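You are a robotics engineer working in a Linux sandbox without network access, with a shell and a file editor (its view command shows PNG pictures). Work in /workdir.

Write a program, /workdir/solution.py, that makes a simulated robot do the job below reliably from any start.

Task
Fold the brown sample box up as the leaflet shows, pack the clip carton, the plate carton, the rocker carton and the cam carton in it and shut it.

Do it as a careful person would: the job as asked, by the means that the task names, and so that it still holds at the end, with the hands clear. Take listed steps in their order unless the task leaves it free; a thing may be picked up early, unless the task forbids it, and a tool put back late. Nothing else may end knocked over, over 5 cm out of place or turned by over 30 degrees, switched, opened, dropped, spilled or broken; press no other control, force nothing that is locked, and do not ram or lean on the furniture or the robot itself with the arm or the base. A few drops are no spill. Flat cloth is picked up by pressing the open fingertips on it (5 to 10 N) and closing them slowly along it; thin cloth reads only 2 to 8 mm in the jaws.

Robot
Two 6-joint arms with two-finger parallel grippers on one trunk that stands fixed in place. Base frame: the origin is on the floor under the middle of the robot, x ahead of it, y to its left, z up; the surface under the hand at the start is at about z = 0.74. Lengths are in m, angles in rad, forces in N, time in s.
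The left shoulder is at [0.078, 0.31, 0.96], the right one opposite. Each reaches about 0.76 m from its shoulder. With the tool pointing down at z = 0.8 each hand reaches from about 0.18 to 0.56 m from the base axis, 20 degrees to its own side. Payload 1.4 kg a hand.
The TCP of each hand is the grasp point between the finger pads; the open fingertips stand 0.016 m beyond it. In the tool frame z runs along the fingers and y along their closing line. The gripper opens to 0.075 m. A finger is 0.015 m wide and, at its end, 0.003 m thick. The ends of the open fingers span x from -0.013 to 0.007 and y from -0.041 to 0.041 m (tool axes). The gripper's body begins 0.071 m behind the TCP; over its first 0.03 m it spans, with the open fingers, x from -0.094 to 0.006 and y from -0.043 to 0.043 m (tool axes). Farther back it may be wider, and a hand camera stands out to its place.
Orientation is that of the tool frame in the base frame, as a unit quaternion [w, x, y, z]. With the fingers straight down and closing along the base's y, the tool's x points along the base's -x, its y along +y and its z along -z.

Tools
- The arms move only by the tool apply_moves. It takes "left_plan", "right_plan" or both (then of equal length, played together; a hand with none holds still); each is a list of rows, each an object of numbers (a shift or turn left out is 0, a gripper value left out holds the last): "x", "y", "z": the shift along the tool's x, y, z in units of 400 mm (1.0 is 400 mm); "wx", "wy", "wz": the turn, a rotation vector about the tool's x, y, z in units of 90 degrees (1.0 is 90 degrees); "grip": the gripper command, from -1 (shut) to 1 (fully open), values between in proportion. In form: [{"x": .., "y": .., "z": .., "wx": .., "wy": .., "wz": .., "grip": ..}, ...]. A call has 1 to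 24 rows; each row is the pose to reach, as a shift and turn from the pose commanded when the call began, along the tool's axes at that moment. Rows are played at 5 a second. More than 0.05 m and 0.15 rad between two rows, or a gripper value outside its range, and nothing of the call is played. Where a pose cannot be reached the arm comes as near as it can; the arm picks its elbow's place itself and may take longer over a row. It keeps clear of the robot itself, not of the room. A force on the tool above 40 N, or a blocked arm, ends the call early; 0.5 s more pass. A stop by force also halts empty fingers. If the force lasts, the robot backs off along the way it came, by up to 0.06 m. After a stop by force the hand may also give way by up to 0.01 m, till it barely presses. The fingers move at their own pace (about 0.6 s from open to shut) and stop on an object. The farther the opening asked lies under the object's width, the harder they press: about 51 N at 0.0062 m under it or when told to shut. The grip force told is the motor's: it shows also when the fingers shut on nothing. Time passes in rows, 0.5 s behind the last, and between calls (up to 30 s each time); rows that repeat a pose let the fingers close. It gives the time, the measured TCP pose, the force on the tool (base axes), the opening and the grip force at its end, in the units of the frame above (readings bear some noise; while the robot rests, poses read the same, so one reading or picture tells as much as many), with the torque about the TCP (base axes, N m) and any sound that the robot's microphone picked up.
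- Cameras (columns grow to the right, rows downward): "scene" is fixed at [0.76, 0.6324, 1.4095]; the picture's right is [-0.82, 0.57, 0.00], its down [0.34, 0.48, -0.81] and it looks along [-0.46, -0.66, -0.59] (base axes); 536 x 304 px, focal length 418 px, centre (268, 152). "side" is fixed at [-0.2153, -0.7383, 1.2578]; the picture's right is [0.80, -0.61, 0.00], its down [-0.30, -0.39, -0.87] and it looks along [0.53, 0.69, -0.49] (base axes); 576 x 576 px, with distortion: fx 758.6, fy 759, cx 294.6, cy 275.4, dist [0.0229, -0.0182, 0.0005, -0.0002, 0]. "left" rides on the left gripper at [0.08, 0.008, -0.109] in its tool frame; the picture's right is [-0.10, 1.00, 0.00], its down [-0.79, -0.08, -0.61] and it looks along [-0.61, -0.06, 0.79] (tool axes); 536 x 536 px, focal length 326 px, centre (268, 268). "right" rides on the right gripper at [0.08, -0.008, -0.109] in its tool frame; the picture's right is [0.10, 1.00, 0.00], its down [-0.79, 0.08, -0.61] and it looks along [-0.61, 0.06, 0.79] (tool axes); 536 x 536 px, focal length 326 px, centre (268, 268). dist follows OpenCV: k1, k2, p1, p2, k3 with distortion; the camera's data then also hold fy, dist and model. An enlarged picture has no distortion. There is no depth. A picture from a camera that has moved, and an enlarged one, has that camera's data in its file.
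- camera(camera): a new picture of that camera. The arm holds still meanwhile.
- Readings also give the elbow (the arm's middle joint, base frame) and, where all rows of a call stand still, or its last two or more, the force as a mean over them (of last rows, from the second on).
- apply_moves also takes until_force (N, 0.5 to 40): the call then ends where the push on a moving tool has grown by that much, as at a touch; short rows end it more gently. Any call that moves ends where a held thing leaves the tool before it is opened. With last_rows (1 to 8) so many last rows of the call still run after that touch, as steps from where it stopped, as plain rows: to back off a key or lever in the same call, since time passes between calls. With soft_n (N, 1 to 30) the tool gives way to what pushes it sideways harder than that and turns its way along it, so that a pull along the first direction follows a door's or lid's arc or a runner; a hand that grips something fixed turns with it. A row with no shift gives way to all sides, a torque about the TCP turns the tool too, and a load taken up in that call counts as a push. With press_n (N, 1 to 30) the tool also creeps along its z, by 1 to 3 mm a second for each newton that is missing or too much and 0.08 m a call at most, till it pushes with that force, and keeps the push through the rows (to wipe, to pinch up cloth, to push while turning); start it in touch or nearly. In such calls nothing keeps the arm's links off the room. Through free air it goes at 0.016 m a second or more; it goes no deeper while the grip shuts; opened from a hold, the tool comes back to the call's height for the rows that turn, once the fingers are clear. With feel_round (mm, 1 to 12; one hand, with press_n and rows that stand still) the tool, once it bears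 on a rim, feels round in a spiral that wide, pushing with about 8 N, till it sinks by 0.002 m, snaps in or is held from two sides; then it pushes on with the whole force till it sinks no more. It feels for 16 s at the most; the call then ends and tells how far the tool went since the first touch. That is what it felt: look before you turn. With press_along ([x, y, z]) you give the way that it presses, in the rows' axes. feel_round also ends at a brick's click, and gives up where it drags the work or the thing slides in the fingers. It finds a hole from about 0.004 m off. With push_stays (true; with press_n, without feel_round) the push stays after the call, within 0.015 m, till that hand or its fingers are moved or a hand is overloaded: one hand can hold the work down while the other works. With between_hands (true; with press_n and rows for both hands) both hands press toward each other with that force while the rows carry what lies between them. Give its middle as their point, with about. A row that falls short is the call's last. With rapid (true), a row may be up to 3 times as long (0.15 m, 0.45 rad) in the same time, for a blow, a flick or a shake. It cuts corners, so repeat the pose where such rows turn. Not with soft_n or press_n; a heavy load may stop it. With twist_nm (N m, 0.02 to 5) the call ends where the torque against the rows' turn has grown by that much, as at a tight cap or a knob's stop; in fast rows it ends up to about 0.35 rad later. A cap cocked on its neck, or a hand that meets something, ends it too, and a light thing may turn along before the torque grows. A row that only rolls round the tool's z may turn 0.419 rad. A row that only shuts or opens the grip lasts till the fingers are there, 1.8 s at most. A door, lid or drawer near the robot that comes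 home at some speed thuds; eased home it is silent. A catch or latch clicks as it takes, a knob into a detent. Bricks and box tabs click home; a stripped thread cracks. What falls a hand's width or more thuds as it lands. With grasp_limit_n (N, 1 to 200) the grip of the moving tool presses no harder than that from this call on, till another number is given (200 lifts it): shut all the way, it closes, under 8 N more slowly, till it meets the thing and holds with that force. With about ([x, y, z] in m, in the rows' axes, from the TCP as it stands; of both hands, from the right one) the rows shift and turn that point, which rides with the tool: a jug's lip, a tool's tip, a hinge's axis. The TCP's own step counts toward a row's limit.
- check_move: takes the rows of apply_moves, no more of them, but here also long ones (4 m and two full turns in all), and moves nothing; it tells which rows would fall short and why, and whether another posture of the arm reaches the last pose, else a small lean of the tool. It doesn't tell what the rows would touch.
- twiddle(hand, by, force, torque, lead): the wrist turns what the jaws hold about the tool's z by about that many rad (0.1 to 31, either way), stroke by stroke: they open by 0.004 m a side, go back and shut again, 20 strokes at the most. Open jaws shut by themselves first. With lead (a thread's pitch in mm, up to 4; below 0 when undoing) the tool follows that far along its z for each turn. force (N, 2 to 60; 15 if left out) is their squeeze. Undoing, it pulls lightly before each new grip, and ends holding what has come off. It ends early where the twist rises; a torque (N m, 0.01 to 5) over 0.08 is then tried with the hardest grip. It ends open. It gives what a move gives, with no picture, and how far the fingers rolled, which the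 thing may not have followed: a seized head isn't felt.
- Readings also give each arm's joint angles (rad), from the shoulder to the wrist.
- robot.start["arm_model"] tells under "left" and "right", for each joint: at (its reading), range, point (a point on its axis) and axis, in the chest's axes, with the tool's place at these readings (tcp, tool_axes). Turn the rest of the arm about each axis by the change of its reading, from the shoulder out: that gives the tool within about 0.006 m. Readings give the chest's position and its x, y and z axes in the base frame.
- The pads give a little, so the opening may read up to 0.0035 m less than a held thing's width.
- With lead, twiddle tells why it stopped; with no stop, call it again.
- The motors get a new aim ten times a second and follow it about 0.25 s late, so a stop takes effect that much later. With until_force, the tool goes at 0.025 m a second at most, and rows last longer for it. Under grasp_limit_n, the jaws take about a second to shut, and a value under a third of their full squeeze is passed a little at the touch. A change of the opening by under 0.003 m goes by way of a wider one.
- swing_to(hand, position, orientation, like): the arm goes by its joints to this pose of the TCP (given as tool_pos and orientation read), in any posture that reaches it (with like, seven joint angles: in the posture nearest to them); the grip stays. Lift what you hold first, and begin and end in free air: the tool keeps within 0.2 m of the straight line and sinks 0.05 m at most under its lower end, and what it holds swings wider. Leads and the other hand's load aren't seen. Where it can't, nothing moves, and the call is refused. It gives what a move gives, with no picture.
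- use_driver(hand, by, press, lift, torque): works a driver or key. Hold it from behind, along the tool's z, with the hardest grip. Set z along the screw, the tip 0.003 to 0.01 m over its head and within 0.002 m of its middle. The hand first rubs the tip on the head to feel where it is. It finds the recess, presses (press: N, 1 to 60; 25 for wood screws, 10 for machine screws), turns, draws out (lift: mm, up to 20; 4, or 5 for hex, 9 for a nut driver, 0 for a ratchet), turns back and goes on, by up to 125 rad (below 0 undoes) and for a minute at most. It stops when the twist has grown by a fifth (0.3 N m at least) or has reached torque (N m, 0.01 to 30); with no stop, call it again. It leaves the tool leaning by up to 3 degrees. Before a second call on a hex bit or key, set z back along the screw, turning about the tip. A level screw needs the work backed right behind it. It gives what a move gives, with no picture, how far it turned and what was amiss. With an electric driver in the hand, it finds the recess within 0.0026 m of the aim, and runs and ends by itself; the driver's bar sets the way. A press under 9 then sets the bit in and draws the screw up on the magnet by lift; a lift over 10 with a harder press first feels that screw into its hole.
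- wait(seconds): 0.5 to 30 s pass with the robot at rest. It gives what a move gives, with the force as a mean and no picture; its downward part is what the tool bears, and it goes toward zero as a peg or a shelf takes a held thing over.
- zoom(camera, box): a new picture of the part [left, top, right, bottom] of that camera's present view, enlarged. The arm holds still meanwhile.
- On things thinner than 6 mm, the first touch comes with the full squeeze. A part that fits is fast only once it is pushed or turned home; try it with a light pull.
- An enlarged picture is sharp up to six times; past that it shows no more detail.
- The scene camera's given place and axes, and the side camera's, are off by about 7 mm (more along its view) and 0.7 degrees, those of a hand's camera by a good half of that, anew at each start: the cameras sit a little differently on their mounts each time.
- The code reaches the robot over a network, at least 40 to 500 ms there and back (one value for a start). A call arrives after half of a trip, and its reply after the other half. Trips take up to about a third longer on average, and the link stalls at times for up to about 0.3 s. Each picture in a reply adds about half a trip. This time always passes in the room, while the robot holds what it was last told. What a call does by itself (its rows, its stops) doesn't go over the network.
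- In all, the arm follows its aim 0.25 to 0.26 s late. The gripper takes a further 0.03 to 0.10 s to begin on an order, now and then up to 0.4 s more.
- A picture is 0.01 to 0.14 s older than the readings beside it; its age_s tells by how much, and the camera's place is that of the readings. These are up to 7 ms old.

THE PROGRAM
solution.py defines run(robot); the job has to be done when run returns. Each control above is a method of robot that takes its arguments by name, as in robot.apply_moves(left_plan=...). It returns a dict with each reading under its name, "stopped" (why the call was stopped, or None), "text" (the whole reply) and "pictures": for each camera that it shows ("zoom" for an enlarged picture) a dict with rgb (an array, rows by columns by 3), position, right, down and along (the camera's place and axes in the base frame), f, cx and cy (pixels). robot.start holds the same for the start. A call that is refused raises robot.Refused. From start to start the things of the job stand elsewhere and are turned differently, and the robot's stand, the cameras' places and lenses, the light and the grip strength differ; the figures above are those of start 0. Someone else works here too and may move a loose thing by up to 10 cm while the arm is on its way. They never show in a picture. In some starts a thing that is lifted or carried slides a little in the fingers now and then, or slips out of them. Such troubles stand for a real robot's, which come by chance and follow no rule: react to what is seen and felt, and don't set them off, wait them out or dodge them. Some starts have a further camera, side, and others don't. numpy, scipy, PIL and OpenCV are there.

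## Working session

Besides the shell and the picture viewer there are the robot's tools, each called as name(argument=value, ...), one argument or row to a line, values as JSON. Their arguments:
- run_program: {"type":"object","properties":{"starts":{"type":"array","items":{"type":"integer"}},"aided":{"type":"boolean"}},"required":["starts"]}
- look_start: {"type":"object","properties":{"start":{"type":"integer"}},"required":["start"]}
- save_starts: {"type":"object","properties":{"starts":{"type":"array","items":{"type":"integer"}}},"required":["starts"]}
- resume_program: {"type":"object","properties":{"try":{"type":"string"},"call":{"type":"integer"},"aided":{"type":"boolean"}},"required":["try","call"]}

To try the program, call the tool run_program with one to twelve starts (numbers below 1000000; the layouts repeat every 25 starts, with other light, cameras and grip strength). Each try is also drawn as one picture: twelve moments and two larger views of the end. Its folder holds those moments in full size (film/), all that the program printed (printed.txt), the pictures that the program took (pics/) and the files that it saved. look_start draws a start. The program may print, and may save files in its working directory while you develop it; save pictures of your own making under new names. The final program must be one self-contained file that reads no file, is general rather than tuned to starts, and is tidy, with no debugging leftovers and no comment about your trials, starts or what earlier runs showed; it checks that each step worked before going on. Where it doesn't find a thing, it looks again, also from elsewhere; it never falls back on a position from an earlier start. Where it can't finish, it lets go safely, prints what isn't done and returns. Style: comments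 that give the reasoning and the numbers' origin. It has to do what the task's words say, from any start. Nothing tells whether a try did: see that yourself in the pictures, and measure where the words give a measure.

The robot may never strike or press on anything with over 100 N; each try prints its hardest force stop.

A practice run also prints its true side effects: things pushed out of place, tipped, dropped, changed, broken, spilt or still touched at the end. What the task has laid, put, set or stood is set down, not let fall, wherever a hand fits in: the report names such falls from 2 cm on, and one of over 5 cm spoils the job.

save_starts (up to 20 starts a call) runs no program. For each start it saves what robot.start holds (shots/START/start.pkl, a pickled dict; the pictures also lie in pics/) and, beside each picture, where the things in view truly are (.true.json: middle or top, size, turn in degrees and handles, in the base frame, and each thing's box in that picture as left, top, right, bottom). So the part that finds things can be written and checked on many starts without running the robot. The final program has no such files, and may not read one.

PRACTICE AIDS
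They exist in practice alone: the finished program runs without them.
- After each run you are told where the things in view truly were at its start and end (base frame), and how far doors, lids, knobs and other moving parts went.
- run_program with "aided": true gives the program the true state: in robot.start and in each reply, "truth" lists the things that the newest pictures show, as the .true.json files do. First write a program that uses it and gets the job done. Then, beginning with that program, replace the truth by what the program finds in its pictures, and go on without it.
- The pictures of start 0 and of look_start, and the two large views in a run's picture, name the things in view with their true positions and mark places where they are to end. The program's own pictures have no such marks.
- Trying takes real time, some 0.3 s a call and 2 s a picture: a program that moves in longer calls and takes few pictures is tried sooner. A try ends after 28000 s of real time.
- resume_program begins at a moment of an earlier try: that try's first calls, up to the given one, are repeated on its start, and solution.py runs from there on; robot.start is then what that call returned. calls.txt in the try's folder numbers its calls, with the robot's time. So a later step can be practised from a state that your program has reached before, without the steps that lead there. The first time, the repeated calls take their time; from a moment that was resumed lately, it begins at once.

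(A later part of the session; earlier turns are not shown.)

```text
truly, at the end (base frame, m): brown sample box middle [0.292, -0.088, 0.742], turned 140.0 degrees; clip carton middle [0.566, 0.257, 0.75], turned 39.0 degrees; brown sample box inside top [0.291, -0.09, 0.743], turned 140.0 degrees; plate carton middle [0.552, 0.159, 0.75], turned 180.0 degrees; rocker carton middle [0.654, -0.031, 0.75], turned 163.0 degrees; cam carton middle [0.479, 0.236, 0.75], turned -180.0 degrees; leaflet middle [0.472, -0.311, 0.873], turned -129.0 degrees; brown sample box left lid wing middle [0.233, -0.296, 0.742], turned to 0.7 degrees (shut 90.0, open 0.0); brown sample box left back ear middle [0.288, -0.18, 0.769], turned to 92.3 degrees (shut 90.0, open 0.0); brown sample box lid middle [0.167, -0.236, 0.742], turned to 0.2 degrees (shut 90.0, open 0.0); brown sample box left side middle [0.354, -0.141, 0.764], turned to 78.2 degrees (shut 90.0, open 0.0); brown sample box lid flap middle [0.109, -0.304, 0.742], turned to 0.0 degrees (shut 90.0, open 0.0); brown sample box back wall middle [0.228, -0.164, 0.742], turned to -0.2 degrees (shut 90.0, open 0.0); brown sample box right back ear middle [0.201, -0.106, 0.771], turned to 91.9 degrees (shut 90.0, open 0.0); brown sample box right lid wing middle [0.097, -0.18, 0.742], turned to -0.2 degrees (shut 90.0, open 0.0); cap nut middle [0.612, 0.308, 0.748], turned -135.0 degrees
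truly, parts that move: brown sample box right front ear turns from 90 (shut) to 0 (open) degrees: -0 at the start, -0 to 169.9 on the way, 76.2 at the end; brown sample box back wall turns from 90 (shut) to 0 (open) degrees: -0 at the start, -11.6 to 1.1 on the way, -0.2 at the end; brown sample box right side turns from 90 (shut) to 0 (open) degrees: 0 at the start, 0 to 133.1 on the way, 73 at the end; brown sample box right back ear turns from 90 (shut) to 0 (open) degrees: 0 at the start, 0 to 172 on the way, 91.9 at the end; brown sample box left side turns from 90 (shut) to 0 (open) degrees: 0 at the start, 0 to 130.8 on the way, 78.2 at the end; brown sample box front wall turns from 90 (shut) to 0 (open) degrees: -0 at the start, -0.1 to 94.6 on the way, 53.8 at the end; brown sample box inner wall turns from 90 (shut) to 0 (open) degrees: 0 at the start, 0 to 122.2 on the way, 55.6 at the end; brown sample box left back ear turns from 90 (shut) to 0 (open) degrees: 0 at the start, 0 to 172 on the way, 92.3 at the end
Setback at the front wall: stopped in row 10 (right hand): the arm was blocked; the commanded pose is now the measured one
Not done: the clip carton is not packed; the plate carton is not packed; the rocker carton is not packed; the cam carton is not packed; the front wall is not folded home; the right lid wing is not folded home; the left lid wing is not folded home; the lid flap is not folded home; the back wall is not folded home; the lid is not folded home

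start 249: the program ran to its end; ended at 1031 s after 579 calls; force stops 1, the hardest at 40 N; side effects: none; picture: runs/076_start249/film.png
truly, at the start (base frame, m): brown sample box middle [0.372, -0.164, 0.741], turned 174.0 degrees; clip carton middle [0.495, 0.19, 0.75], turned 84.0 degrees; brown sample box inside top [0.372, -0.165, 0.743], turned 174.0 degrees; plate carton middle [0.369, 0.141, 0.75], turned -153.0 degrees; rocker carton middle [0.473, 0.052, 0.75], turned -147.0 degrees; cam carton middle [0.272, 0.045, 0.75], turned -78.0 degrees; brown sample box right front ear middle [0.284, -0.052, 0.741], turned to -0.0 degrees (shut 90.0, open 0.0); brown sample box right side middle [0.273, -0.153, 0.741], turned to 0.0 degrees (shut 90.0, open 0.0); brown sample box inner wall middle [0.388, -0.014, 0.741], turned to 0.0 degrees (shut 90.0, open 0.0); brown sample box front wall middle [0.383, -0.065, 0.741], turned to -0.0 degrees (shut 90.0, open 0.0); brown sample box wall top middle [0.385, -0.039, 0.741], turned to -0.0 degrees (shut 90.0, open 0.0); rocker middle [0.455, 0.353, 0.747], turned -84.0 degrees; brown sample box right back ear middle [0.263, -0.251, 0.741], turned to 0.0 degrees (shut 90.0, open 0.0); dimmer knob middle [0.38, 0.4, 0.747], turned -90.0 degrees; brown sample box back wall middle [0.362, -0.262, 0.741], turned to -0.0 degrees (shut 90.0, open 0.0); brown sample box left front ear middle [0.481, -0.073, 0.741], turned to -0.0 degrees (shut 90.0, open 0.0)
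truly, at the end (base frame, m): brown sample box middle [0.372, -0.167, 0.741], turned 157.0 degrees; clip carton middle [0.495, 0.19, 0.75], turned 84.0 degrees; brown sample box inside top [0.372, -0.169, 0.743], turned 157.0 degrees; plate carton middle [0.369, 0.141, 0.75], turned -153.0 degrees; rocker carton middle [0.403, 0.251, 0.75], turned 0.0 degrees; cam carton middle [0.3, 0.221, 0.75], turned -180.0 degrees; brown sample box lid middle [0.296, -0.345, 0.741], turned to -0.0 degrees (shut 90.0, open 0.0); dimmer knob middle [0.38, 0.4, 0.747], turned -90.0 degrees; brown sample box left lid wing middle [0.376, -0.383, 0.742], turned to 0.3 degrees (shut 90.0, open 0.0); brown sample box lid flap middle [0.26, -0.427, 0.742], turned to 0.0 degrees (shut 90.0, open 0.0); brown sample box left back ear middle [0.396, -0.256, 0.769], turned to 92.1 degrees (shut 90.0, open 0.0); brown sample box back wall middle [0.333, -0.258, 0.741], turned to 0.0 degrees (shut 90.0, open 0.0); brown sample box right lid wing middle [0.213, -0.312, 0.742], turned to 0.0 degrees (shut 90.0, open 0.0); brown sample box right back ear middle [0.293, -0.211, 0.768], turned to 93.4 degrees (shut 90.0, open 0.0); rocker middle [0.455, 0.353, 0.747], turned -84.0 degrees; rocker middle [0.455, 0.409, 0.747], turned -94.0 degrees
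truly, parts that move: brown sample box right front ear turns from 90 (shut) to 0 (open) degrees: -0 at the start, -0 to 160.3 on the way, 83.2 at the end; brown sample box right side turns from 90 (shut) to 0 (open) degrees: 0 at the start, 0 to 129.1 on the way, 78.9 at the end; brown sample box inner wall turns from 90 (shut) to 0 (open) degrees: 0 at the start, 0 to 125 on the way, 70.9 at the end; brown sample box front wall turns from 90 (shut) to 0 (open) degrees: -0 at the start, -0.2 to 91.4 on the way, 52.2 at the end; brown sample box wall top turns from 90 (shut) to 0 (open) degrees: -0 at the start, -0.1 to 65.5 on the way, 35.8 at the end; brown sample box right back ear turns from 90 (shut) to 0 (open) degrees: 0 at the start, 0 to 172 on the way, 93.4 at the end; brown sample box back wall turns from 90 (shut) to 0 (open) degrees: -0 at the start, -0.1 to 2.6 on the way, 0 at the end; brown sample box left front ear turns from 90 (shut) to 0 (open) degrees: -0 at the start, -0 to 162.3 on the way, 82.8 at the end
Setback at the right side: stopped in row 6 (right hand): the force on the tool passed its limit at 40 N (the readings are from after the stop); the commanded pose is now the measured one
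Setback at the front wall: stopped in row 9 (right hand): the arm was blocked; the commanded pose is now the measured one
Setback at the front wall: stopped in row 8 (right hand): the arm was blocked; the commanded pose is now the measured one
Setback at the front wall: stopped in row 9 (right hand): the arm was blocked; the commanded pose is now the measured one
Not done: the clip carton is not packed; the plate carton is not packed; the rocker carton is not packed; the cam carton is not packed; the front wall is not folded home; the right lid wing is not folded home; the left lid wing is not folded home; the lid flap is not folded home; the back wall is not folded home; the lid is not folded home
```

```bash
cd /workdir && ls runs | tail -15 && wc -l src/*.py && cat lg.py | head -40
```

```text
073_start246
074_start223
075_start211
076_start215
076_start223
076_start225
076_start226
076_start227
076_start230
076_start232
076_start234
076_start235
076_start237
076_start241
076_start249
   111 src/00_head.py
   112 src/10_kin.py
   130 src/20_box.py
   204 src/30_rig.py
   206 src/40_plan.py
   591 src/50_steps.py
   369 src/60_sight.py
   153 src/62_track.py
   244 src/65_scene.py
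   458 src/70_job.py
  2578 total
"""lg.py run [pattern]: one line a step; phases for steps that match the pattern"""
import sys,glob,re
for d in sorted(glob.glob(f'runs/{sys.argv[1]}')):
    print('=====',d); pat=sys.argv[2] if len(sys.argv)>2 else None
    for b in re.split(r'\n(?=#|GAVE|end|DONE|Trace|WORK)',open(d+'/log.txt').read()):
        L=b.strip().split('\n')
        if pat:
            if re.search(pat,L[0]): print('\n'.join(l for l in L if len(sys.argv)<4 or not l.startswith('    ') or re.search(sys.argv[3],l)))
        elif L[0].startswith('Trace'): print(b[-700:])
        elif L[0].startswith('box'): print(L[0][:20])
        else: print(re.sub(r' cam .*?(?= to |$)','',L[0]),*[l.strip()[:70 if 'SETB' in l else 200] for l in L[1:] if not l.startswith('    ') and 'NOTE stopped' not in l])
```

```bash
cd /workdir && cat src/70_job.py
```

```text
# ---------------------------------------------------------------- doing a step

class Mover:
    """Takes the arms through free air."""

    def __init__(self, robot):
        self.rig, self.scene = Rig(robot), Scene()
        self.arms = self.rig.arms
        self.planner = Planner(self.arms, self.scene)

    def swing(self, side, *goals):
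        """Take an arm to the first of these postures that it has a clear way to."""
        route = next(filter(None, (self.planner.route(side, goal) for goal in goals)), None)
        if route is None:
            raise Setback(f"no clear way for the {side} arm")
        for q in route:
            self.rig.swing(side, q)

    def make_room(self, side, needed):
        """Take an arm aside if it is near these balls of the other one."""
        if between(self.arms[side].balls[None], needed)[0] < 0.04:
            rests = self.planner.rests(side)
            room = np.minimum(between(balls(side, rests, FULL_GAP), needed) - 0.03,
                              self.planner.free_room(side, rests, FULL_GAP))
            self.swing(side, *rests[np.argsort(-np.minimum(room, 0.03), kind="stable")[:3]])

    def sweep_of(self, side, frames, keys):
        """The balls of an arm on its way to these keys and at them."""
        q = joints_for(side, np.array([self.arms[side].pose] + [frame @ k.T for frame in frames for k in keys]))
        return balls(side, np.vstack([np.linspace(q[0], q[1], 5)[1:], q[2:]]), FULL_GAP)

    def approach(self, side, frame, first):
        if first.grip < self.arms[side].grip:
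            self.rig.set_grip(side, first.grip)
        self.swing(side, self.arms[side].aim(frame, first))
        self.rig.set_grip(side, first.grip)

    def let_go(self, working=None):
        """After a stop: set a carton down, take the force off, open the jaws and lift the low hands and the working one clear."""
        def gently(arm, T, gap, **options):
            with contextlib.suppress(Setback):
                self.rig.play({arm.side: [(T, gap)]}, 12, **options)

        for arm in self.arms.values():
            if arm.holds_carton:
                gently(arm, pose(p=Z * (TABLE + CARTON[2] * MM - arm.pose[2, 3])) @ arm.command, 0, until_force=8)
        heights = {arm: max(TABLE + 0.125, arm.pose[2, 3] + 0.06) for arm in sorted(self.arms.values(), key=lambda arm: -arm.gap)
                   if arm.pose[2, 3] < TABLE + (0.21 if arm.side == working else 0.1)}
        for arm in heights:
            gently(arm, arm.reading, arm.grip)
        # One arm may bar the other's way up, so each gets several turns.
        for arm, gap in [(arm, FULL_GAP if arm.gap > 6 else 12) for arm in heights] * 3:
            if arm.pose[2, 3] < heights[arm] - 0.025:
                gently(arm, arm.command, gap)
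                gently(arm, pose(p=Z * (heights[arm] - arm.pose[2, 3])) @ arm.command, gap)
        for side in SIDES:
            with contextlib.suppress(Setback):
                self.make_room(side, self.arms[OTHER[side]].balls)


class Hands:
    """Both hands at work on one step."""

    FRICTION = 0.45  # of card on this table

    def __init__(self, mover, eyes, step, plan):
        self.mover, self.rig, self.eyes, self.step, self.plan = mover, mover.rig, eyes, step, plan
        self.frame, self.side, self.helper, self.pressing = mover.scene.box, plan.side, OTHER[plan.side], {}
        self.earlier_clicks, self.begun = self.rig.clicks, False

    @property
    def clicked(self):
        return self.rig.clicks > self.earlier_clicks

    @property
    def carton(self):
        return inv(self.frame) @ self.mover.scene.cartons[self.step.name]

    def perform(self):
        """Do the step. False if a close look has shown that it must be planned anew."""
        side, way = (self.helper, self.plan.helps[0]) if self.plan.helps else (self.side, self.plan.way)
        self.mover.make_room(OTHER[side], self.mover.sweep_of(side, self.frame @ self.step.moves, [k for _, k in outline_of(way)]))
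        self.arrive(side, way)
        if self.step.name not in CARTON_COLOURS:
            self.eyes.box_from(self.eyes.picture(side))
        elif not self.eyes.confirm(side, self.step.name):
            return False
        if self.plan.helps:
            self.put_down(side, way)
            self.arrive(self.side, self.plan.way)
        self.begun = True
        self.step.run(self)
        if self.pressing:
            self.mover.make_room(self.side, self.sweep(self.helper, self.pressing[self.helper], "above"))
            self.let_up()
        return True

    def sweep(self, side, way, *phases):
        return self.mover.sweep_of(side, [self.frame], [k for phase, k in outline_of(way) if phase in phases or not phases])

    def arrive(self, side, way):
        self.mover.approach(side, self.frame, way.phases["above"][0])

    def go(self, phase, pace=25, **options):
        self.rig.go(self.frame, {self.side: self.plan.way.phases[phase]}, pace, **options)

    def revise(self):
        """Make the keys anew, after the step has changed its numbers."""
        self.plan = self.plan._replace(way=self.step.way(*self.plan.way.style)._replace(style=self.plan.way.style))

    def swing(self, phase):
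        self.mover.swing(self.side, self.rig.arms[self.side].aim(self.frame, self.plan.way.phases[phase][-1]))

    def expect_gap(self, least):
        if self.rig.arms[self.side].gap < least:
            raise Setback(f"the {self.step.name} is not in the jaws")

    def miss(self, phase, helping=False):
        """By how much (mm) the working hand, or the helping one, misses the last key of a phase."""
        side, way = (self.helper, self.pressing[self.helper]) if helping else (self.side, self.plan.way)
        k = way.phases[phase][-1]
        return (apply(inv(self.frame) @ self.rig.arms[side].pose, k.at) - apply(k.T, k.at)) / MM

    def expect_at(self, phase, within, helping=False):
        if np.linalg.norm(self.miss(phase, helping)) > within:
            raise Setback(f"the fingers did not get to their place ({phase})")

    def make_up_for(self, phase):
        """From here on, lead the hand sideways by as much as it trails now."""
        self.frame = self.frame @ pose(p=-np.clip(self.miss(phase), -6, 6) * (MM, MM, 0))

    def put_down(self, side, way):
        self.pressing[side], (above,), (down,) = way, *way.phases.values()
        if down.grip < above.grip:
            self.rig.go(self.frame, {side: [above._replace(T=down.T)]}, 15)
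            self.rig.go(self.frame, {side: [raised(down, 0)] * 3}, 6, grasp_limit_n=30)
        else:
            self.rig.go(self.frame, {side: [raised(down, 10)]})
        self.rig.go(self.frame, {side: [raised(down, 0), down._replace(force=down.force / 4), down]}, 6)

    def press(self, which):
        """The helping hand takes up one of its parts."""
        self.let_up()
        self.arrive(self.helper, self.plan.helps[which])
        self.put_down(self.helper, self.plan.helps[which])

    def press_harder(self):
        """The helping hand goes on to 36 N, a little short of what the robot would stop it at."""
        (down,), force = self.pressing[self.helper].phases["down"], np.linalg.norm(self.rig.arms[self.helper].force)
        self.rig.go(self.frame, {self.helper: [down._replace(force=down.force - np.clip(36 - force, 0, 11) * Z)] * 3}, 4)

    def let_up(self):
        keys = {side: [raised(down, 0), *[above._replace(T=down.T)] * 4, above]
                for side, way in self.pressing.items() for (above,), (down,) in [way.phases.values()]}
        self.pressing = {}
        if keys:
            self.rig.go(self.frame, keys, 15)

    def dismiss(self, *phases):
        """The helping hand lets go and gets out of the way of these phases."""
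        self.let_up()
        self.mover.make_room(self.helper, self.sweep(self.side, self.plan.way, *phases))

    def drag(self):
        self.put_down(self.side, self.plan.way)
        self.take_along({side: way.phases["down"][0] for side, way in self.pressing.items()})
        self.let_up()

    def take_along(self, downs):
        """Keep to these keys while their frame makes the step's move.

        The soft arms trail by centimetres, so they are led by the friction to expect and then by what is still missing.
        """
        def reached(side):
            return apply(inv(self.frame) @ self.rig.arms[side].pose, downs[side].at)

        def along(side, part):
            k = downs[side]
            pull = -self.FRICTION * k.force[2] * unit(goals[side] - starts[side])
            return k._replace(T=pose(p=leads[side]) @ blend(np.eye(4), move, part) @ k.T, force=k.force + pull)

        move, starts = self.step.moves[-1], {side: reached(side) for side in downs}
        goals, leads = {side: apply(move, start) for side, start in starts.items()}, dict.fromkeys(downs, np.zeros(3))
        for parts in (np.linspace(0, 1, 5), [1], [1], [1]):
            self.rig.go(self.frame, {side: [along(side, part) for part in parts] for side in downs}, 8)
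            missing = {side: (goals[side] - reached(side)) * (1, 1, 0) for side in downs}
            slipped_off = reached(self.side)[2] < starts[self.side][2] - 0.012
            if slipped_off or not 0.003 < max(map(np.linalg.norm, missing.values())) < 0.05:
                break
            leads = {side: leads[side] + missing[side] for side in downs}
        self.frame = self.frame @ pose(p=-np.mean(list(missing.values()), 0)) @ move
        self.rig.go(self.frame, {side: [k] for side, k in downs.items()}, 10)


# ---------------------------------------------------------------- where to put things

def effort(box, place):
    """How far it is from one place of the box to another, with a turn counted as the way of the blank's ends."""
    return np.dot(apart(box, place), (1, 0.2))


class Layout:
    """Finds places on the table for the box and the cartons."""

    BOX_PLACES = np.array([on_table(*place) for place in itertools.product(
        np.arange(0.26, 0.61, 0.02), np.arange(-0.3, 0.25, 0.03), range(-70, 31, 10))])[::2]
    CARTON_SPOTS = np.array([(x, y, TABLE) for x in np.arange(0.24, 0.68, 0.015) for y in np.arange(-0.5, 0.5, 0.015)])

    def __init__(self, planner):
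        self.planner, self.scene = planner, planner.scene

    def is_free(self, boxes):
        """Whether the box would lie on the table and clear of all that is to stay as it is."""
        def placed(points):
            return points @ np.swapaxes(boxes[:, :3, :3], 1, 2) + boxes[:, None, :3, 3]

        ground, rim = self.scene.ground, placed(rim_points(np.eye(4), self.scene.folds)[::4])
        clear = np.minimum(ground.distance(rim), block_distance(rim, *BEAM)).min(1) > 0.008
        return clear & (ground.on_table(placed(np.outer((0.06, 0, -0.13), Y))) > (0.03, 0.05, 0.02)).all(1)

    def place_for(self, steps):
        """A place for the box at which the first of these steps can be done, and as many as may be after it."""
        def merit(place, room_of):
            total, ease = 0, 1
            for step in steps:
                ease = min(ease, np.interp(room_of(step, place), (0, ROOM_NEEDED, 2 * ROOM_NEEDED, ROOM_WANTED), (0, 0.08, 0.8, 1)))
                total += ease
                if ease < 0.1:
                    break
            return total / (1 + effort(self.scene.box, place))

        def alone(step, place):
            rated = [self.planner.rate(step.choice, side, step, place, [step.folds], step.keeps_off) for side in SIDES]
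            return max([-1, *rated[0].room, *rated[1].room])

        # Planning the helping hand is slow, so it is left for the places that the working hand likes.
        steps = steps[:1] + list({step.name: step for step in steps[1:]}.values())
        places = self.BOX_PLACES[self.is_free(self.BOX_PLACES)]
        hopes, merits = np.array([merit(place, alone) for place in places]), np.zeros(len(places))
        for i in np.argsort(-hopes):
            if hopes[i] <= 1.1 * merits.max() or np.count_nonzero(merits > 0.7) > 20:
                break
            merits[i] = merit(places[i], lambda step, place: self.planner.plan(step, place).room)
        if not merits.any():
            raise Setback(f"the {steps[0].name} is out of reach wherever the box lies")
        return places[merits.argmax()]

    def planned(self, steps):
        """Those of some steps that can be done, with their plans; the tight ones last."""
        tight = []
        for step in steps:
            plan = self.planner.plan(step, self.scene.box)
            if plan.room > ROOM_NEEDED:
                yield step, plan
            elif plan.room > 0:
                tight.append((step, plan))
        yield from tight

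    def slides_toward(self, goal):
        """Slides with their plans that take the box to a goal, or only a part of the way."""
        folds, move = self.scene.folds, inv(self.scene.box) @ goal
        kinds = [Shift] * bool(max(folds["left side"], folds["right side"]) > Shift.STANDING) + [Slide] * (not is_locked(folds))
        return self.planned(kind(folds, blend(np.eye(4), move, part)) for kind in kinds for part in (1, 0.7, 0.5, 0.35, 0.2))

    def zone(self, step, plan, box):
        """Centres and radii of balls that fill the space which a step takes up just above the table."""
        parts = [(plan.side, plan.way)] + [(OTHER[plan.side], way) for way in plan.helps]
        keys = [(side, stacked([k for _, k in outline_of(way)])) for side, way in parts]
        centres = np.vstack([balls(side, joints_for(side, box @ move @ k.T), k.gap) for side, k in keys for move in step.moves])
        centres, radii = centres.reshape(-1, 3), np.tile(RADII, len(centres))
        if step.name == "box":
            rim = np.vstack([rim_points(box @ blend(*step.moves, part), step.folds)[::3] for part in np.linspace(0.25, 1, 4)])
            centres, radii = np.vstack([centres, rim]), np.r_[radii, np.full(len(rim), 0.008)]
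        low = centres[:, 2] - radii < TABLE + 0.03
        return centres[low], radii[low]

    def moves_of(self, name, merit_of):
        """Steps with their plans that take a carton to free spots on the table, the best spots first."""
        scene, spots = self.scene, self.CARTON_SPOTS
        source, others = scene.cartons[name], [(9, 9, 9)] + [T[:3, 3] for other, T in scene.cartons.items() if other != name]
        here, to_box = inv(scene.box) @ source, distance_to(footprint(scene.panels))

        def grip_room(carton):
            return self.planner.plan(Carry(scene.folds, name, carton, carton), scene.box).room

        def room(points):
            return np.minimum.reduce([scene.ground.on_table(points), scene.ground.clearance(points),
                                      sample(to_box, cells_of(points)), cdist(points, others).min(1) - 0.035])

        def reach(points):
            return np.min([np.linalg.norm((points - base)[..., :2], axis=-1) for base in ARM_BASE.values()], 0)

        spots = spots[room(spots) > 0.045]
        awkward = np.maximum(abs(reach(spots) - 0.35) - 0.1, 0) + 0.1 * np.linalg.norm(spots - source[:3, 3], axis=1)
        merits = merit_of(spots) + np.minimum(room(spots), 0.07) - awkward
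        spots = [spots[i] for i in np.argsort(-merits) if np.isfinite(merits[i])]
        spots = spots[:30:3] + spots[30::1 + len(spots) // 30]
        targets = (inv(scene.box) @ on_table(*spot[:2], yaw) for spot in spots for yaw in (0, -45, 45))
        carries = (Carry(scene.folds, name, here, target) for target in targets if grip_room(target) > 2 * ROOM_NEEDED)
        drags = (Drag(scene.folds, name, here, apply(inv(scene.box), spot), scene.box)
                 for spot in sorted(spots, key=lambda spot: np.linalg.norm(spot - source[:3, 3]) + 3 * max(reach(spot), 0.48))
                 if reach(spot) < reach(source[:3, 3]) - 0.03 and room(np.linspace(source[:3, 3], spot, 12)[3:]).min() > 0.025)
        return self.planned(itertools.chain(carries if grip_room(here) > 0 else (), drags))

    def cleared(self, step, plan):
        """A step with its plan, or first a move for a carton that is in its way; None if there is no room for that."""
        def merit_of(spots):
            room = (cdist(spots[:, :2], centres[:, :2]) - radii).min(1)
            return np.where(room > 0.04, np.minimum(room, 0.12), -np.inf)

        centres, radii = self.zone(step, plan, self.scene.box)
        blocking = [name for name, carton in self.scene.cartons.items()
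                    if name not in self.scene.packed and carton_distance(centres, radii, carton).min(initial=1) < 0.003]
        return next((move for name in blocking for move in self.moves_of(name, merit_of)), None) if blocking else (step, plan)

    def tidying(self, name):
        """A move that takes a carton in the box to its slot, if it lies well off that and there is one."""
        carton, slot = self.scene.packed[name], self.scene.slots[name]
        if abs(wrap(place_of(carton)[2], 180)) > 15 or (abs(carton - slot)[:2, 3] > SLOT_PLAY).any():
            return next(self.planned([Carry(self.scene.folds, name, carton, slot)]), None)

    def packing(self):
        """The next move toward having all the cartons in the box."""
        scene, packed = self.scene, self.scene.packed
        slots = [slot for name, slot in scene.slots.items() if name not in packed]

        def stowing(name, source, box=scene.box):
            steps = [Carry(scene.folds, name, inv(box) @ source, slot) for slot in slots]
            return min(((step, self.planner.plan(step, box)) for step in steps), key=lambda move: move[1].cost)

        def nearness(spots):
            return -np.linalg.norm(spots - scene.box[:3, 3], axis=-1) / 2

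        loose = sorted(scene.cartons.keys() - packed.keys(), key=lambda name: -nearness(scene.cartons[name][:3, 3]))
        if not loose:
            raise Setback("not found: " + ", ".join(scene.missing))
        for least in (ROOM_NEEDED, 0):
            for name in loose:
                step, plan = stowing(name, scene.cartons[name])
                if plan.room > least:
                    return step, plan
            for name in loose:
                for step, plan in itertools.islice(self.moves_of(name, nearness), 25):
                    if isinstance(step, Drag) or stowing(name, scene.box @ step.target)[1].room > 2 * ROOM_NEEDED:
                        return step, plan
        places = sorted(self.BOX_PLACES[self.is_free(self.BOX_PLACES)], key=lambda place: effort(scene.box, place))[10::8]
        carton, distance = scene.cartons[loose[0]], lambda place: cdist(rim_points(place, scene.folds), [carton[:3, 3]]).min()
        # Else the box is moved to where the carton can be put in, or at last out of the way that it has to be drawn along.
        for least, place in itertools.product((2 * ROOM_NEEDED, ROOM_NEEDED / 2, None), places):
            if stowing(loose[0], carton, place)[1].room > least if least else distance(place) > distance(scene.box) + 0.08:
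                for move in filter(None, itertools.starmap(self.cleared, self.slides_toward(place))):
                    return move
        raise Setback("out of reach: " + ", ".join(loose))


# ---------------------------------------------------------------- the job

class Job:
    MOST_STEPS, MOST_SETBACKS = 130, 6  # about 55 steps are usual

    def __init__(self, robot):
        self.mover = Mover(robot)
        self.scene, self.planner = self.mover.scene, self.mover.planner
        self.eyes, self.layout = Eyes(self.mover), Layout(self.planner)
        self.place, self.slack, self.tidied, self.has_bearings = None, dict(FLAT), [], False

    def options(self, steps):
        """Ways to get on with the first of these steps: on the spot, or after sliding the box."""
        here = self.planner.plan(steps[0], self.scene.box)
        if here.room > ROOM_NEEDED:
            yield steps[0], here
        if self.place is None or self.planner.plan(steps[0], self.place).room < ROOM_NEEDED:
            self.place = self.layout.place_for(steps)
        if effort(self.scene.box, self.place) > 0.01 or here.room < 0:
            yield from self.layout.slides_toward(self.place)
        if here.room > 0:
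            yield steps[0], here

    def choose(self, steps):
        if isinstance(steps[0], Shut):
            for name in self.scene.packed:
                if self.tidied.count(name) < 3 and (move := self.layout.tidying(name)):
                    self.tidied.append(name)
                    return move
            for name in self.scene.missing:
                self.eyes.search_for(name)
            if len(self.scene.packed) < len(CARTON_COLOURS):
                return self.layout.packing()
        for step, plan in self.options(steps):
            if move := self.layout.cleared(step, plan):
                return move
        raise Setback(f"there is no room to work on the {steps[0].name}")

    def attempt(self, step, plan):
        """Do a step, and see what has come of it."""
        scene, hands, done = self.scene, Hands(self.mover, self.eyes, step, plan), False
        try:
            if not hands.perform():
                return
            done = True
        except Setback as setback:
            print(f"Setback at the {step.name}: {setback}")
            self.mover.let_go(plan.side if hands.begun else None)
        guesses = []
        if step.name in scene.cartons:
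            places = [scene.cartons[step.name], scene.box @ step.target]
            scene.cartons[step.name] = places[done]
            self.eyes.look_at_carton(step.name, places[not done], blend(*places, 0.5))
        elif hands.begun:
            guesses.append(numbers_of(scene.box, scene.folds))
            scene.folds.update(step.result)
            scene.move_box(scene.box @ step.moves[-1])
            if step.sprung:
                # Until a look tells better, the arms keep clear of where the card would have sprung to.
                guesses.append(numbers_of(scene.box, scene.folds))
                scene.folds.update(step.sprung)
        if step.name in PANELS and not self.eyes.alarmed:
            self.slack[step.name] = min(self.slack[step.name] + 1.5 * step.final, 9)
        if not self.eyes.alarmed and (not done or isinstance(step, (Ear, Roll, Shut))):
            self.planner.tried.append((step.name, plan.side, plan.way.style))
        if step.name not in CARTON_COLOURS or step.name in scene.packed or not done:
            self.eyes.look_at_box(guesses, list(step.result) if hands.begun else [])
        if step.name not in CARTON_COLOURS or len(scene.packed) == len(SLOTS) or not done:
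            self.eyes.look_inside()

    def work(self):
        if self.has_bearings:
            self.eyes.look_at_box([], loose(self.scene.folds))
        else:
            self.eyes.get_bearings()
            self.has_bearings = True
        for _ in range(self.MOST_STEPS):
            if steps := agenda(self.scene.folds, self.slack):
                self.attempt(*self.choose(steps))

    def finish(self):
        """Take the hands away, and tell what is left undone."""
        self.mover.let_go()
        for side in SIDES:
            with contextlib.suppress(Setback):
                self.mover.swing(side, self.planner.rests(side)[4])
        left = [f"the {name} is not packed" for name in CARTON_COLOURS if name not in self.scene.packed]
        left += dict.fromkeys(f"the {step.name} is not folded home" for step in agenda(self.scene.folds, self.slack))
        print("Not done: " + "; ".join(left) if left else "The box is folded, packed and shut.")


def run(robot):
    job = Job(robot)
    try:
        for _ in range(Job.MOST_SETBACKS):
            try:
                job.work()
                break
            except Setback as setback:
                print(f"Setback: {setback}")
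                job.mover.let_go()
    finally:
        job.finish()
```

```bash
cd /workdir && cat src/30_rig.py
```

```text
# ---------------------------------------------------------------- driving the arms

# One pose of a motion: the tool's pose, the opening expected and the one asked for (mm), and the force
# that the hand is to push with (N) at a point of the tool.
Key = namedtuple("Key", "T gap grip force at")


def key(R, point, place, gap, grip=None, force=(0, 0, 0), at=None):
    """The tool turned by R, with its point (mm, tool frame) at a place (mm)."""
    T = pose(R, (np.asarray(place, float) - R @ point) * MM)
    return Key(T, gap, gap if grip is None else grip, np.asarray(force, float),
               np.asarray(point if at is None else at, float) * MM)


def stacked(keys):
    """Many keys as one whose fields are arrays."""
    return Key(*map(np.array, zip(*keys)))


def raised(k, height):
    """A key lifted by so many mm, with no force."""
    return k._replace(T=pose(p=Z * height * MM) @ k.T, force=np.zeros(3))


def facing(camera_side, lean=0.0, toward=None):
    """Tool axes with the fingers down and the camera toward a bearing, the hand leaning toward another."""
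    x = heading(camera_side)
    tipped = rot(np.cross(Z, heading(camera_side if toward is None else toward)) * lean * DEG)
    return tipped @ np.array([x, np.cross(-Z, x), -Z]).T


def foremost(points, direction):
    """The point that lies farthest in a direction, or the mean of those within a millimetre or so of it."""
    weights = np.exp(points @ direction - (points @ direction).max())
    return weights @ points / weights.sum()


def lowest_corner(R, gap):
    return foremost(np.array([(x, s * (gap / 2 + 1.5), TIP) for x in (-7, 7) for s in (-1, 1)]), -R[2])


def finger_points(R, gap, height):
    """Points along the fingers' outer edges (mm, tool frame), up to so far above their lowest one."""
    back = np.arange(0, 60, 2)
    points = np.vstack([np.c_[x, s * (gap / 2 + 2 + 0.2 * back), TIP - back] for x in (7 + 0 * back, -8 - 0.78 * back) for s in (-1, 1)])
    return points[points @ R[2] < (points @ R[2]).min() + height]


# An arm's errors, in rad and m. Rows: the joints' offsets, their sag per N m of load, the pose of the arm's stand,
# and that of the camera's mount. This type of arm leans back by a degree, and its wrist's joints are the soft ones.
USUAL_ERRORS = np.array([[0] * 6, [0, 0.6, 0.4, 8, 15, 15], [0, -18, 0, 0, 0, -1], [0] * 6]) / 1000
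ERROR_SPREAD = np.array([[6, 16, 16, 36, 30, 40], [1, 1, 2, 5, 15, 70], [8, 6, 4, 2, 2, 2.5], [7, 6, 6, 3, 3, 6]]) / 1000


class Arm:
    """What is known of one arm: its last command, and how its true pose differs from the one it reads."""

    def __init__(self, side, start):
        self.side = side
        # The readings count some of the left arm's joints the other way, and have a dummy in third place.
        self.signs = np.array((-1, 1, 1, 1, -1, -1) if side == "left" else (1,) * 6)
        self.zeros = np.array((0, 0, 0, 0, math.pi / 2, 0))
        self.home = joints_for(side, pose(facing(180), ARM_BASE[side] + (0.3, 0, -0.11)))
        self.set_errors(USUAL_ERRORS)
        self.read(start)
        self.command, self.grip = self.reading, self.gap
        picture = start["pictures"][side]
        axes = rot(rotvec(np.array([picture["right"], picture["down"], picture["along"]]).T))
        self.mount = inv(self.reading) @ pose(axes, picture["position"])
        self.focal, self.centre = picture["f"], np.array([picture["cx"], picture["cy"]]) - 0.5

    def read(self, reply):
        if self.side + "_joint angles" in reply:
            self.q = (np.delete(reply[self.side + "_joint angles"], 2) - self.zeros) * self.signs
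            self.reading = chain(self.side, self.q)[2]
            self.gap = reply[self.side + "_opening"] / MM
            self.squeeze = reply[self.side + "_gripper_force"]
            self.force = np.array(reply[self.side + "_contact_force"])

    def set_errors(self, errors):
        """The stand's error counts from the home posture, where the robot's own readings are nearly right."""
        self.errors, self.stand = errors, np.eye(4)
        read, bent = chain(self.side, self.home)[2], self.true_pose(self.home)
        self.stand = pose(p=read[:3, 3]) @ nudge(errors[2]) @ pose(p=-bent[:3, 3])

    def true_pose(self, q):
        offset, sag = self.errors[:2]
        return self.stand @ chain(self.side, q + offset + sag * weight_torques(self.side, q))[2]

    def camera_pose(self, q):
        return self.true_pose(q) @ self.mount @ nudge(self.errors[3])

    def project(self, camera, points):
        """Pixels and depths of points, seen from one pose of the hand's camera or from each of many."""
        local = (points - camera[..., None, :3, 3]) @ camera[..., :3, :3]
        return self.centre + self.focal * local[..., :2] / np.maximum(local[..., 2:], 0.01), local[..., 2]

    @property
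    def pose(self):
        return self.true_pose(self.q)

    @property
    def balls(self):
        return balls(self.side, joints_for(self.side, self.pose), self.gap)

    @property
    def holds_carton(self):
        return self.grip < 1 and self.gap > CARTON[1] - 5

    def aim(self, frame, k):
        """The joint angles to command so that the tool truly takes a key and pushes as it says."""
        offset, sag = self.errors[:2]
        T = inv(self.stand) @ frame @ k.T
        q = joints_for(self.side, T)
        push = wind_up(self.side, q, k.force @ frame[:3, :3].T, dot(T[..., :3, :3], k.at[..., None, :]) + T[..., :3, 3])
        return q - offset - sag * weight_torques(self.side, q) + push


class Rig:
    """The robot's calls. Rows count from the commanded pose, so that pose is kept track of here."""

    def __init__(self, robot):
        self.robot = robot
        self.arms = {side: Arm(side, robot.start) for side in SIDES}
        self.clicks = 0

    def call(self, name, **arguments):
        try:
            reply = getattr(self.robot, name)(**arguments)
        except self.robot.Refused as refusal:
            raise Setback(f"{name} was refused: {refusal}") from None
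        for arm in self.arms.values():
            arm.read(reply)
        self.clicks += sum(line.count("click") for line in reply["text"].splitlines() if line.startswith("heard"))
        return reply

    def check(self, sides, reply, patient=False):
        """Give up after a stop, unless card has only slid between the jaws."""
        if reply["stopped"]:
            for arm in map(self.arms.get, sides):
                arm.command, arm.grip = arm.reading, min(arm.grip, arm.gap)
            if not (patient and "left the tool" in reply["text"]):
                raise Setback(reply["stopped"])

    def swing(self, side, q):
        """Go through free air by the joints. The pose is absolute, which also rights the tracked command."""
        arm, T = self.arms[side], chain(side, q)[2]
        x, y, z, w = Rotation.from_matrix(T[:3, :3]).as_quat().tolist()
        try:
            reply = self.call("swing_to", hand=side, position=T[:3, 3].tolist(), orientation=[w, x, y, z],
                              like=np.insert(q * arm.signs + arm.zeros, 2, 0).tolist())
        except Setback:
            self.play({side: [(T, arm.grip) for T in chain(side, np.linspace(arm.q, q, 12)[1:])[2]]}, 30)
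        else:
            arm.command = T
            self.check([side], reply)

    def play(self, targets, pace, **options):
        """Take one hand or both through commanded poses with their openings, at most pace mm a row."""
        def rows_needed(A, a, B, b):
            distance, angle = apart(A, B)
            return math.ceil(max(distance / MM / pace, angle / 0.12, abs(b - a) / pace / 2, 1) - 0.001)

        def row(arm, T, grip):
            D = inv(arm.command) @ T
            numbers = np.r_[D[:3, 3] / 0.4, rotvec(D[:3, :3]) / (90 * DEG), np.clip(2 * grip / FULL_GAP - 1, -1, 1)]
            return dict(zip(("x", "y", "z", "wx", "wy", "wz", "grip"), numbers.tolist()))

        def paced(moments):
            for before, after in zip(moments, moments[1:]):
                legs = [(*a, *b) for a, b in zip(before, after)]
                n = max(rows_needed(*leg) for leg in legs)
                yield from ([(blend(A, B, i / n), a + (b - a) * i / n) for A, a, B, b in legs] for i in range(1, n + 1))

        arms, ahead, stops = [self.arms[side] for side in targets], list(zip(*targets.values())), 0
        while ahead:
            now = [(arm.command, arm.grip) for arm in arms]
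            ahead = list(paced([now, *ahead]))
            plans = {arm.side + "_plan": [row(arm, *aim) for aim in track] for arm, track in zip(arms, zip(*ahead[:24]))}
            reply = self.call("apply_moves", **plans, **options)
            # A call whose reply names a row has ended before that row.
            played = min(map(int, re.findall(r"\brow (\d+)", reply["text"])), default=25) - 1
            for arm, aim in zip(arms, [now, *ahead[:played]][-1]):
                arm.command, arm.grip = aim
            stops += bool(reply["stopped"])
            self.check(targets, reply, stops < 4)
            if "short by" in reply["text"]:
                # A command that is cut short by a little only takes a little off the push.
                if max(apart(arm.command, T)[0] for arm, (T, _) in zip(arms, ahead[-1])) < 0.02:
                    return
                raise Setback("a hand fell short")
            del ahead[:played]

    def go(self, frame, keys, pace=25, **options):
        """Take each hand that is named through its keys."""
        targets = {side: [(chain(side, self.arms[side].aim(frame, k))[2], k.grip) for k in own] for side, own in keys.items()}
        self.play(targets, pace, **options)

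    def set_grip(self, side, grip):
        arm = self.arms[side]
        if abs(arm.grip - grip) > 3:
            self.play({side: [(arm.command, grip)]}, 40)
```

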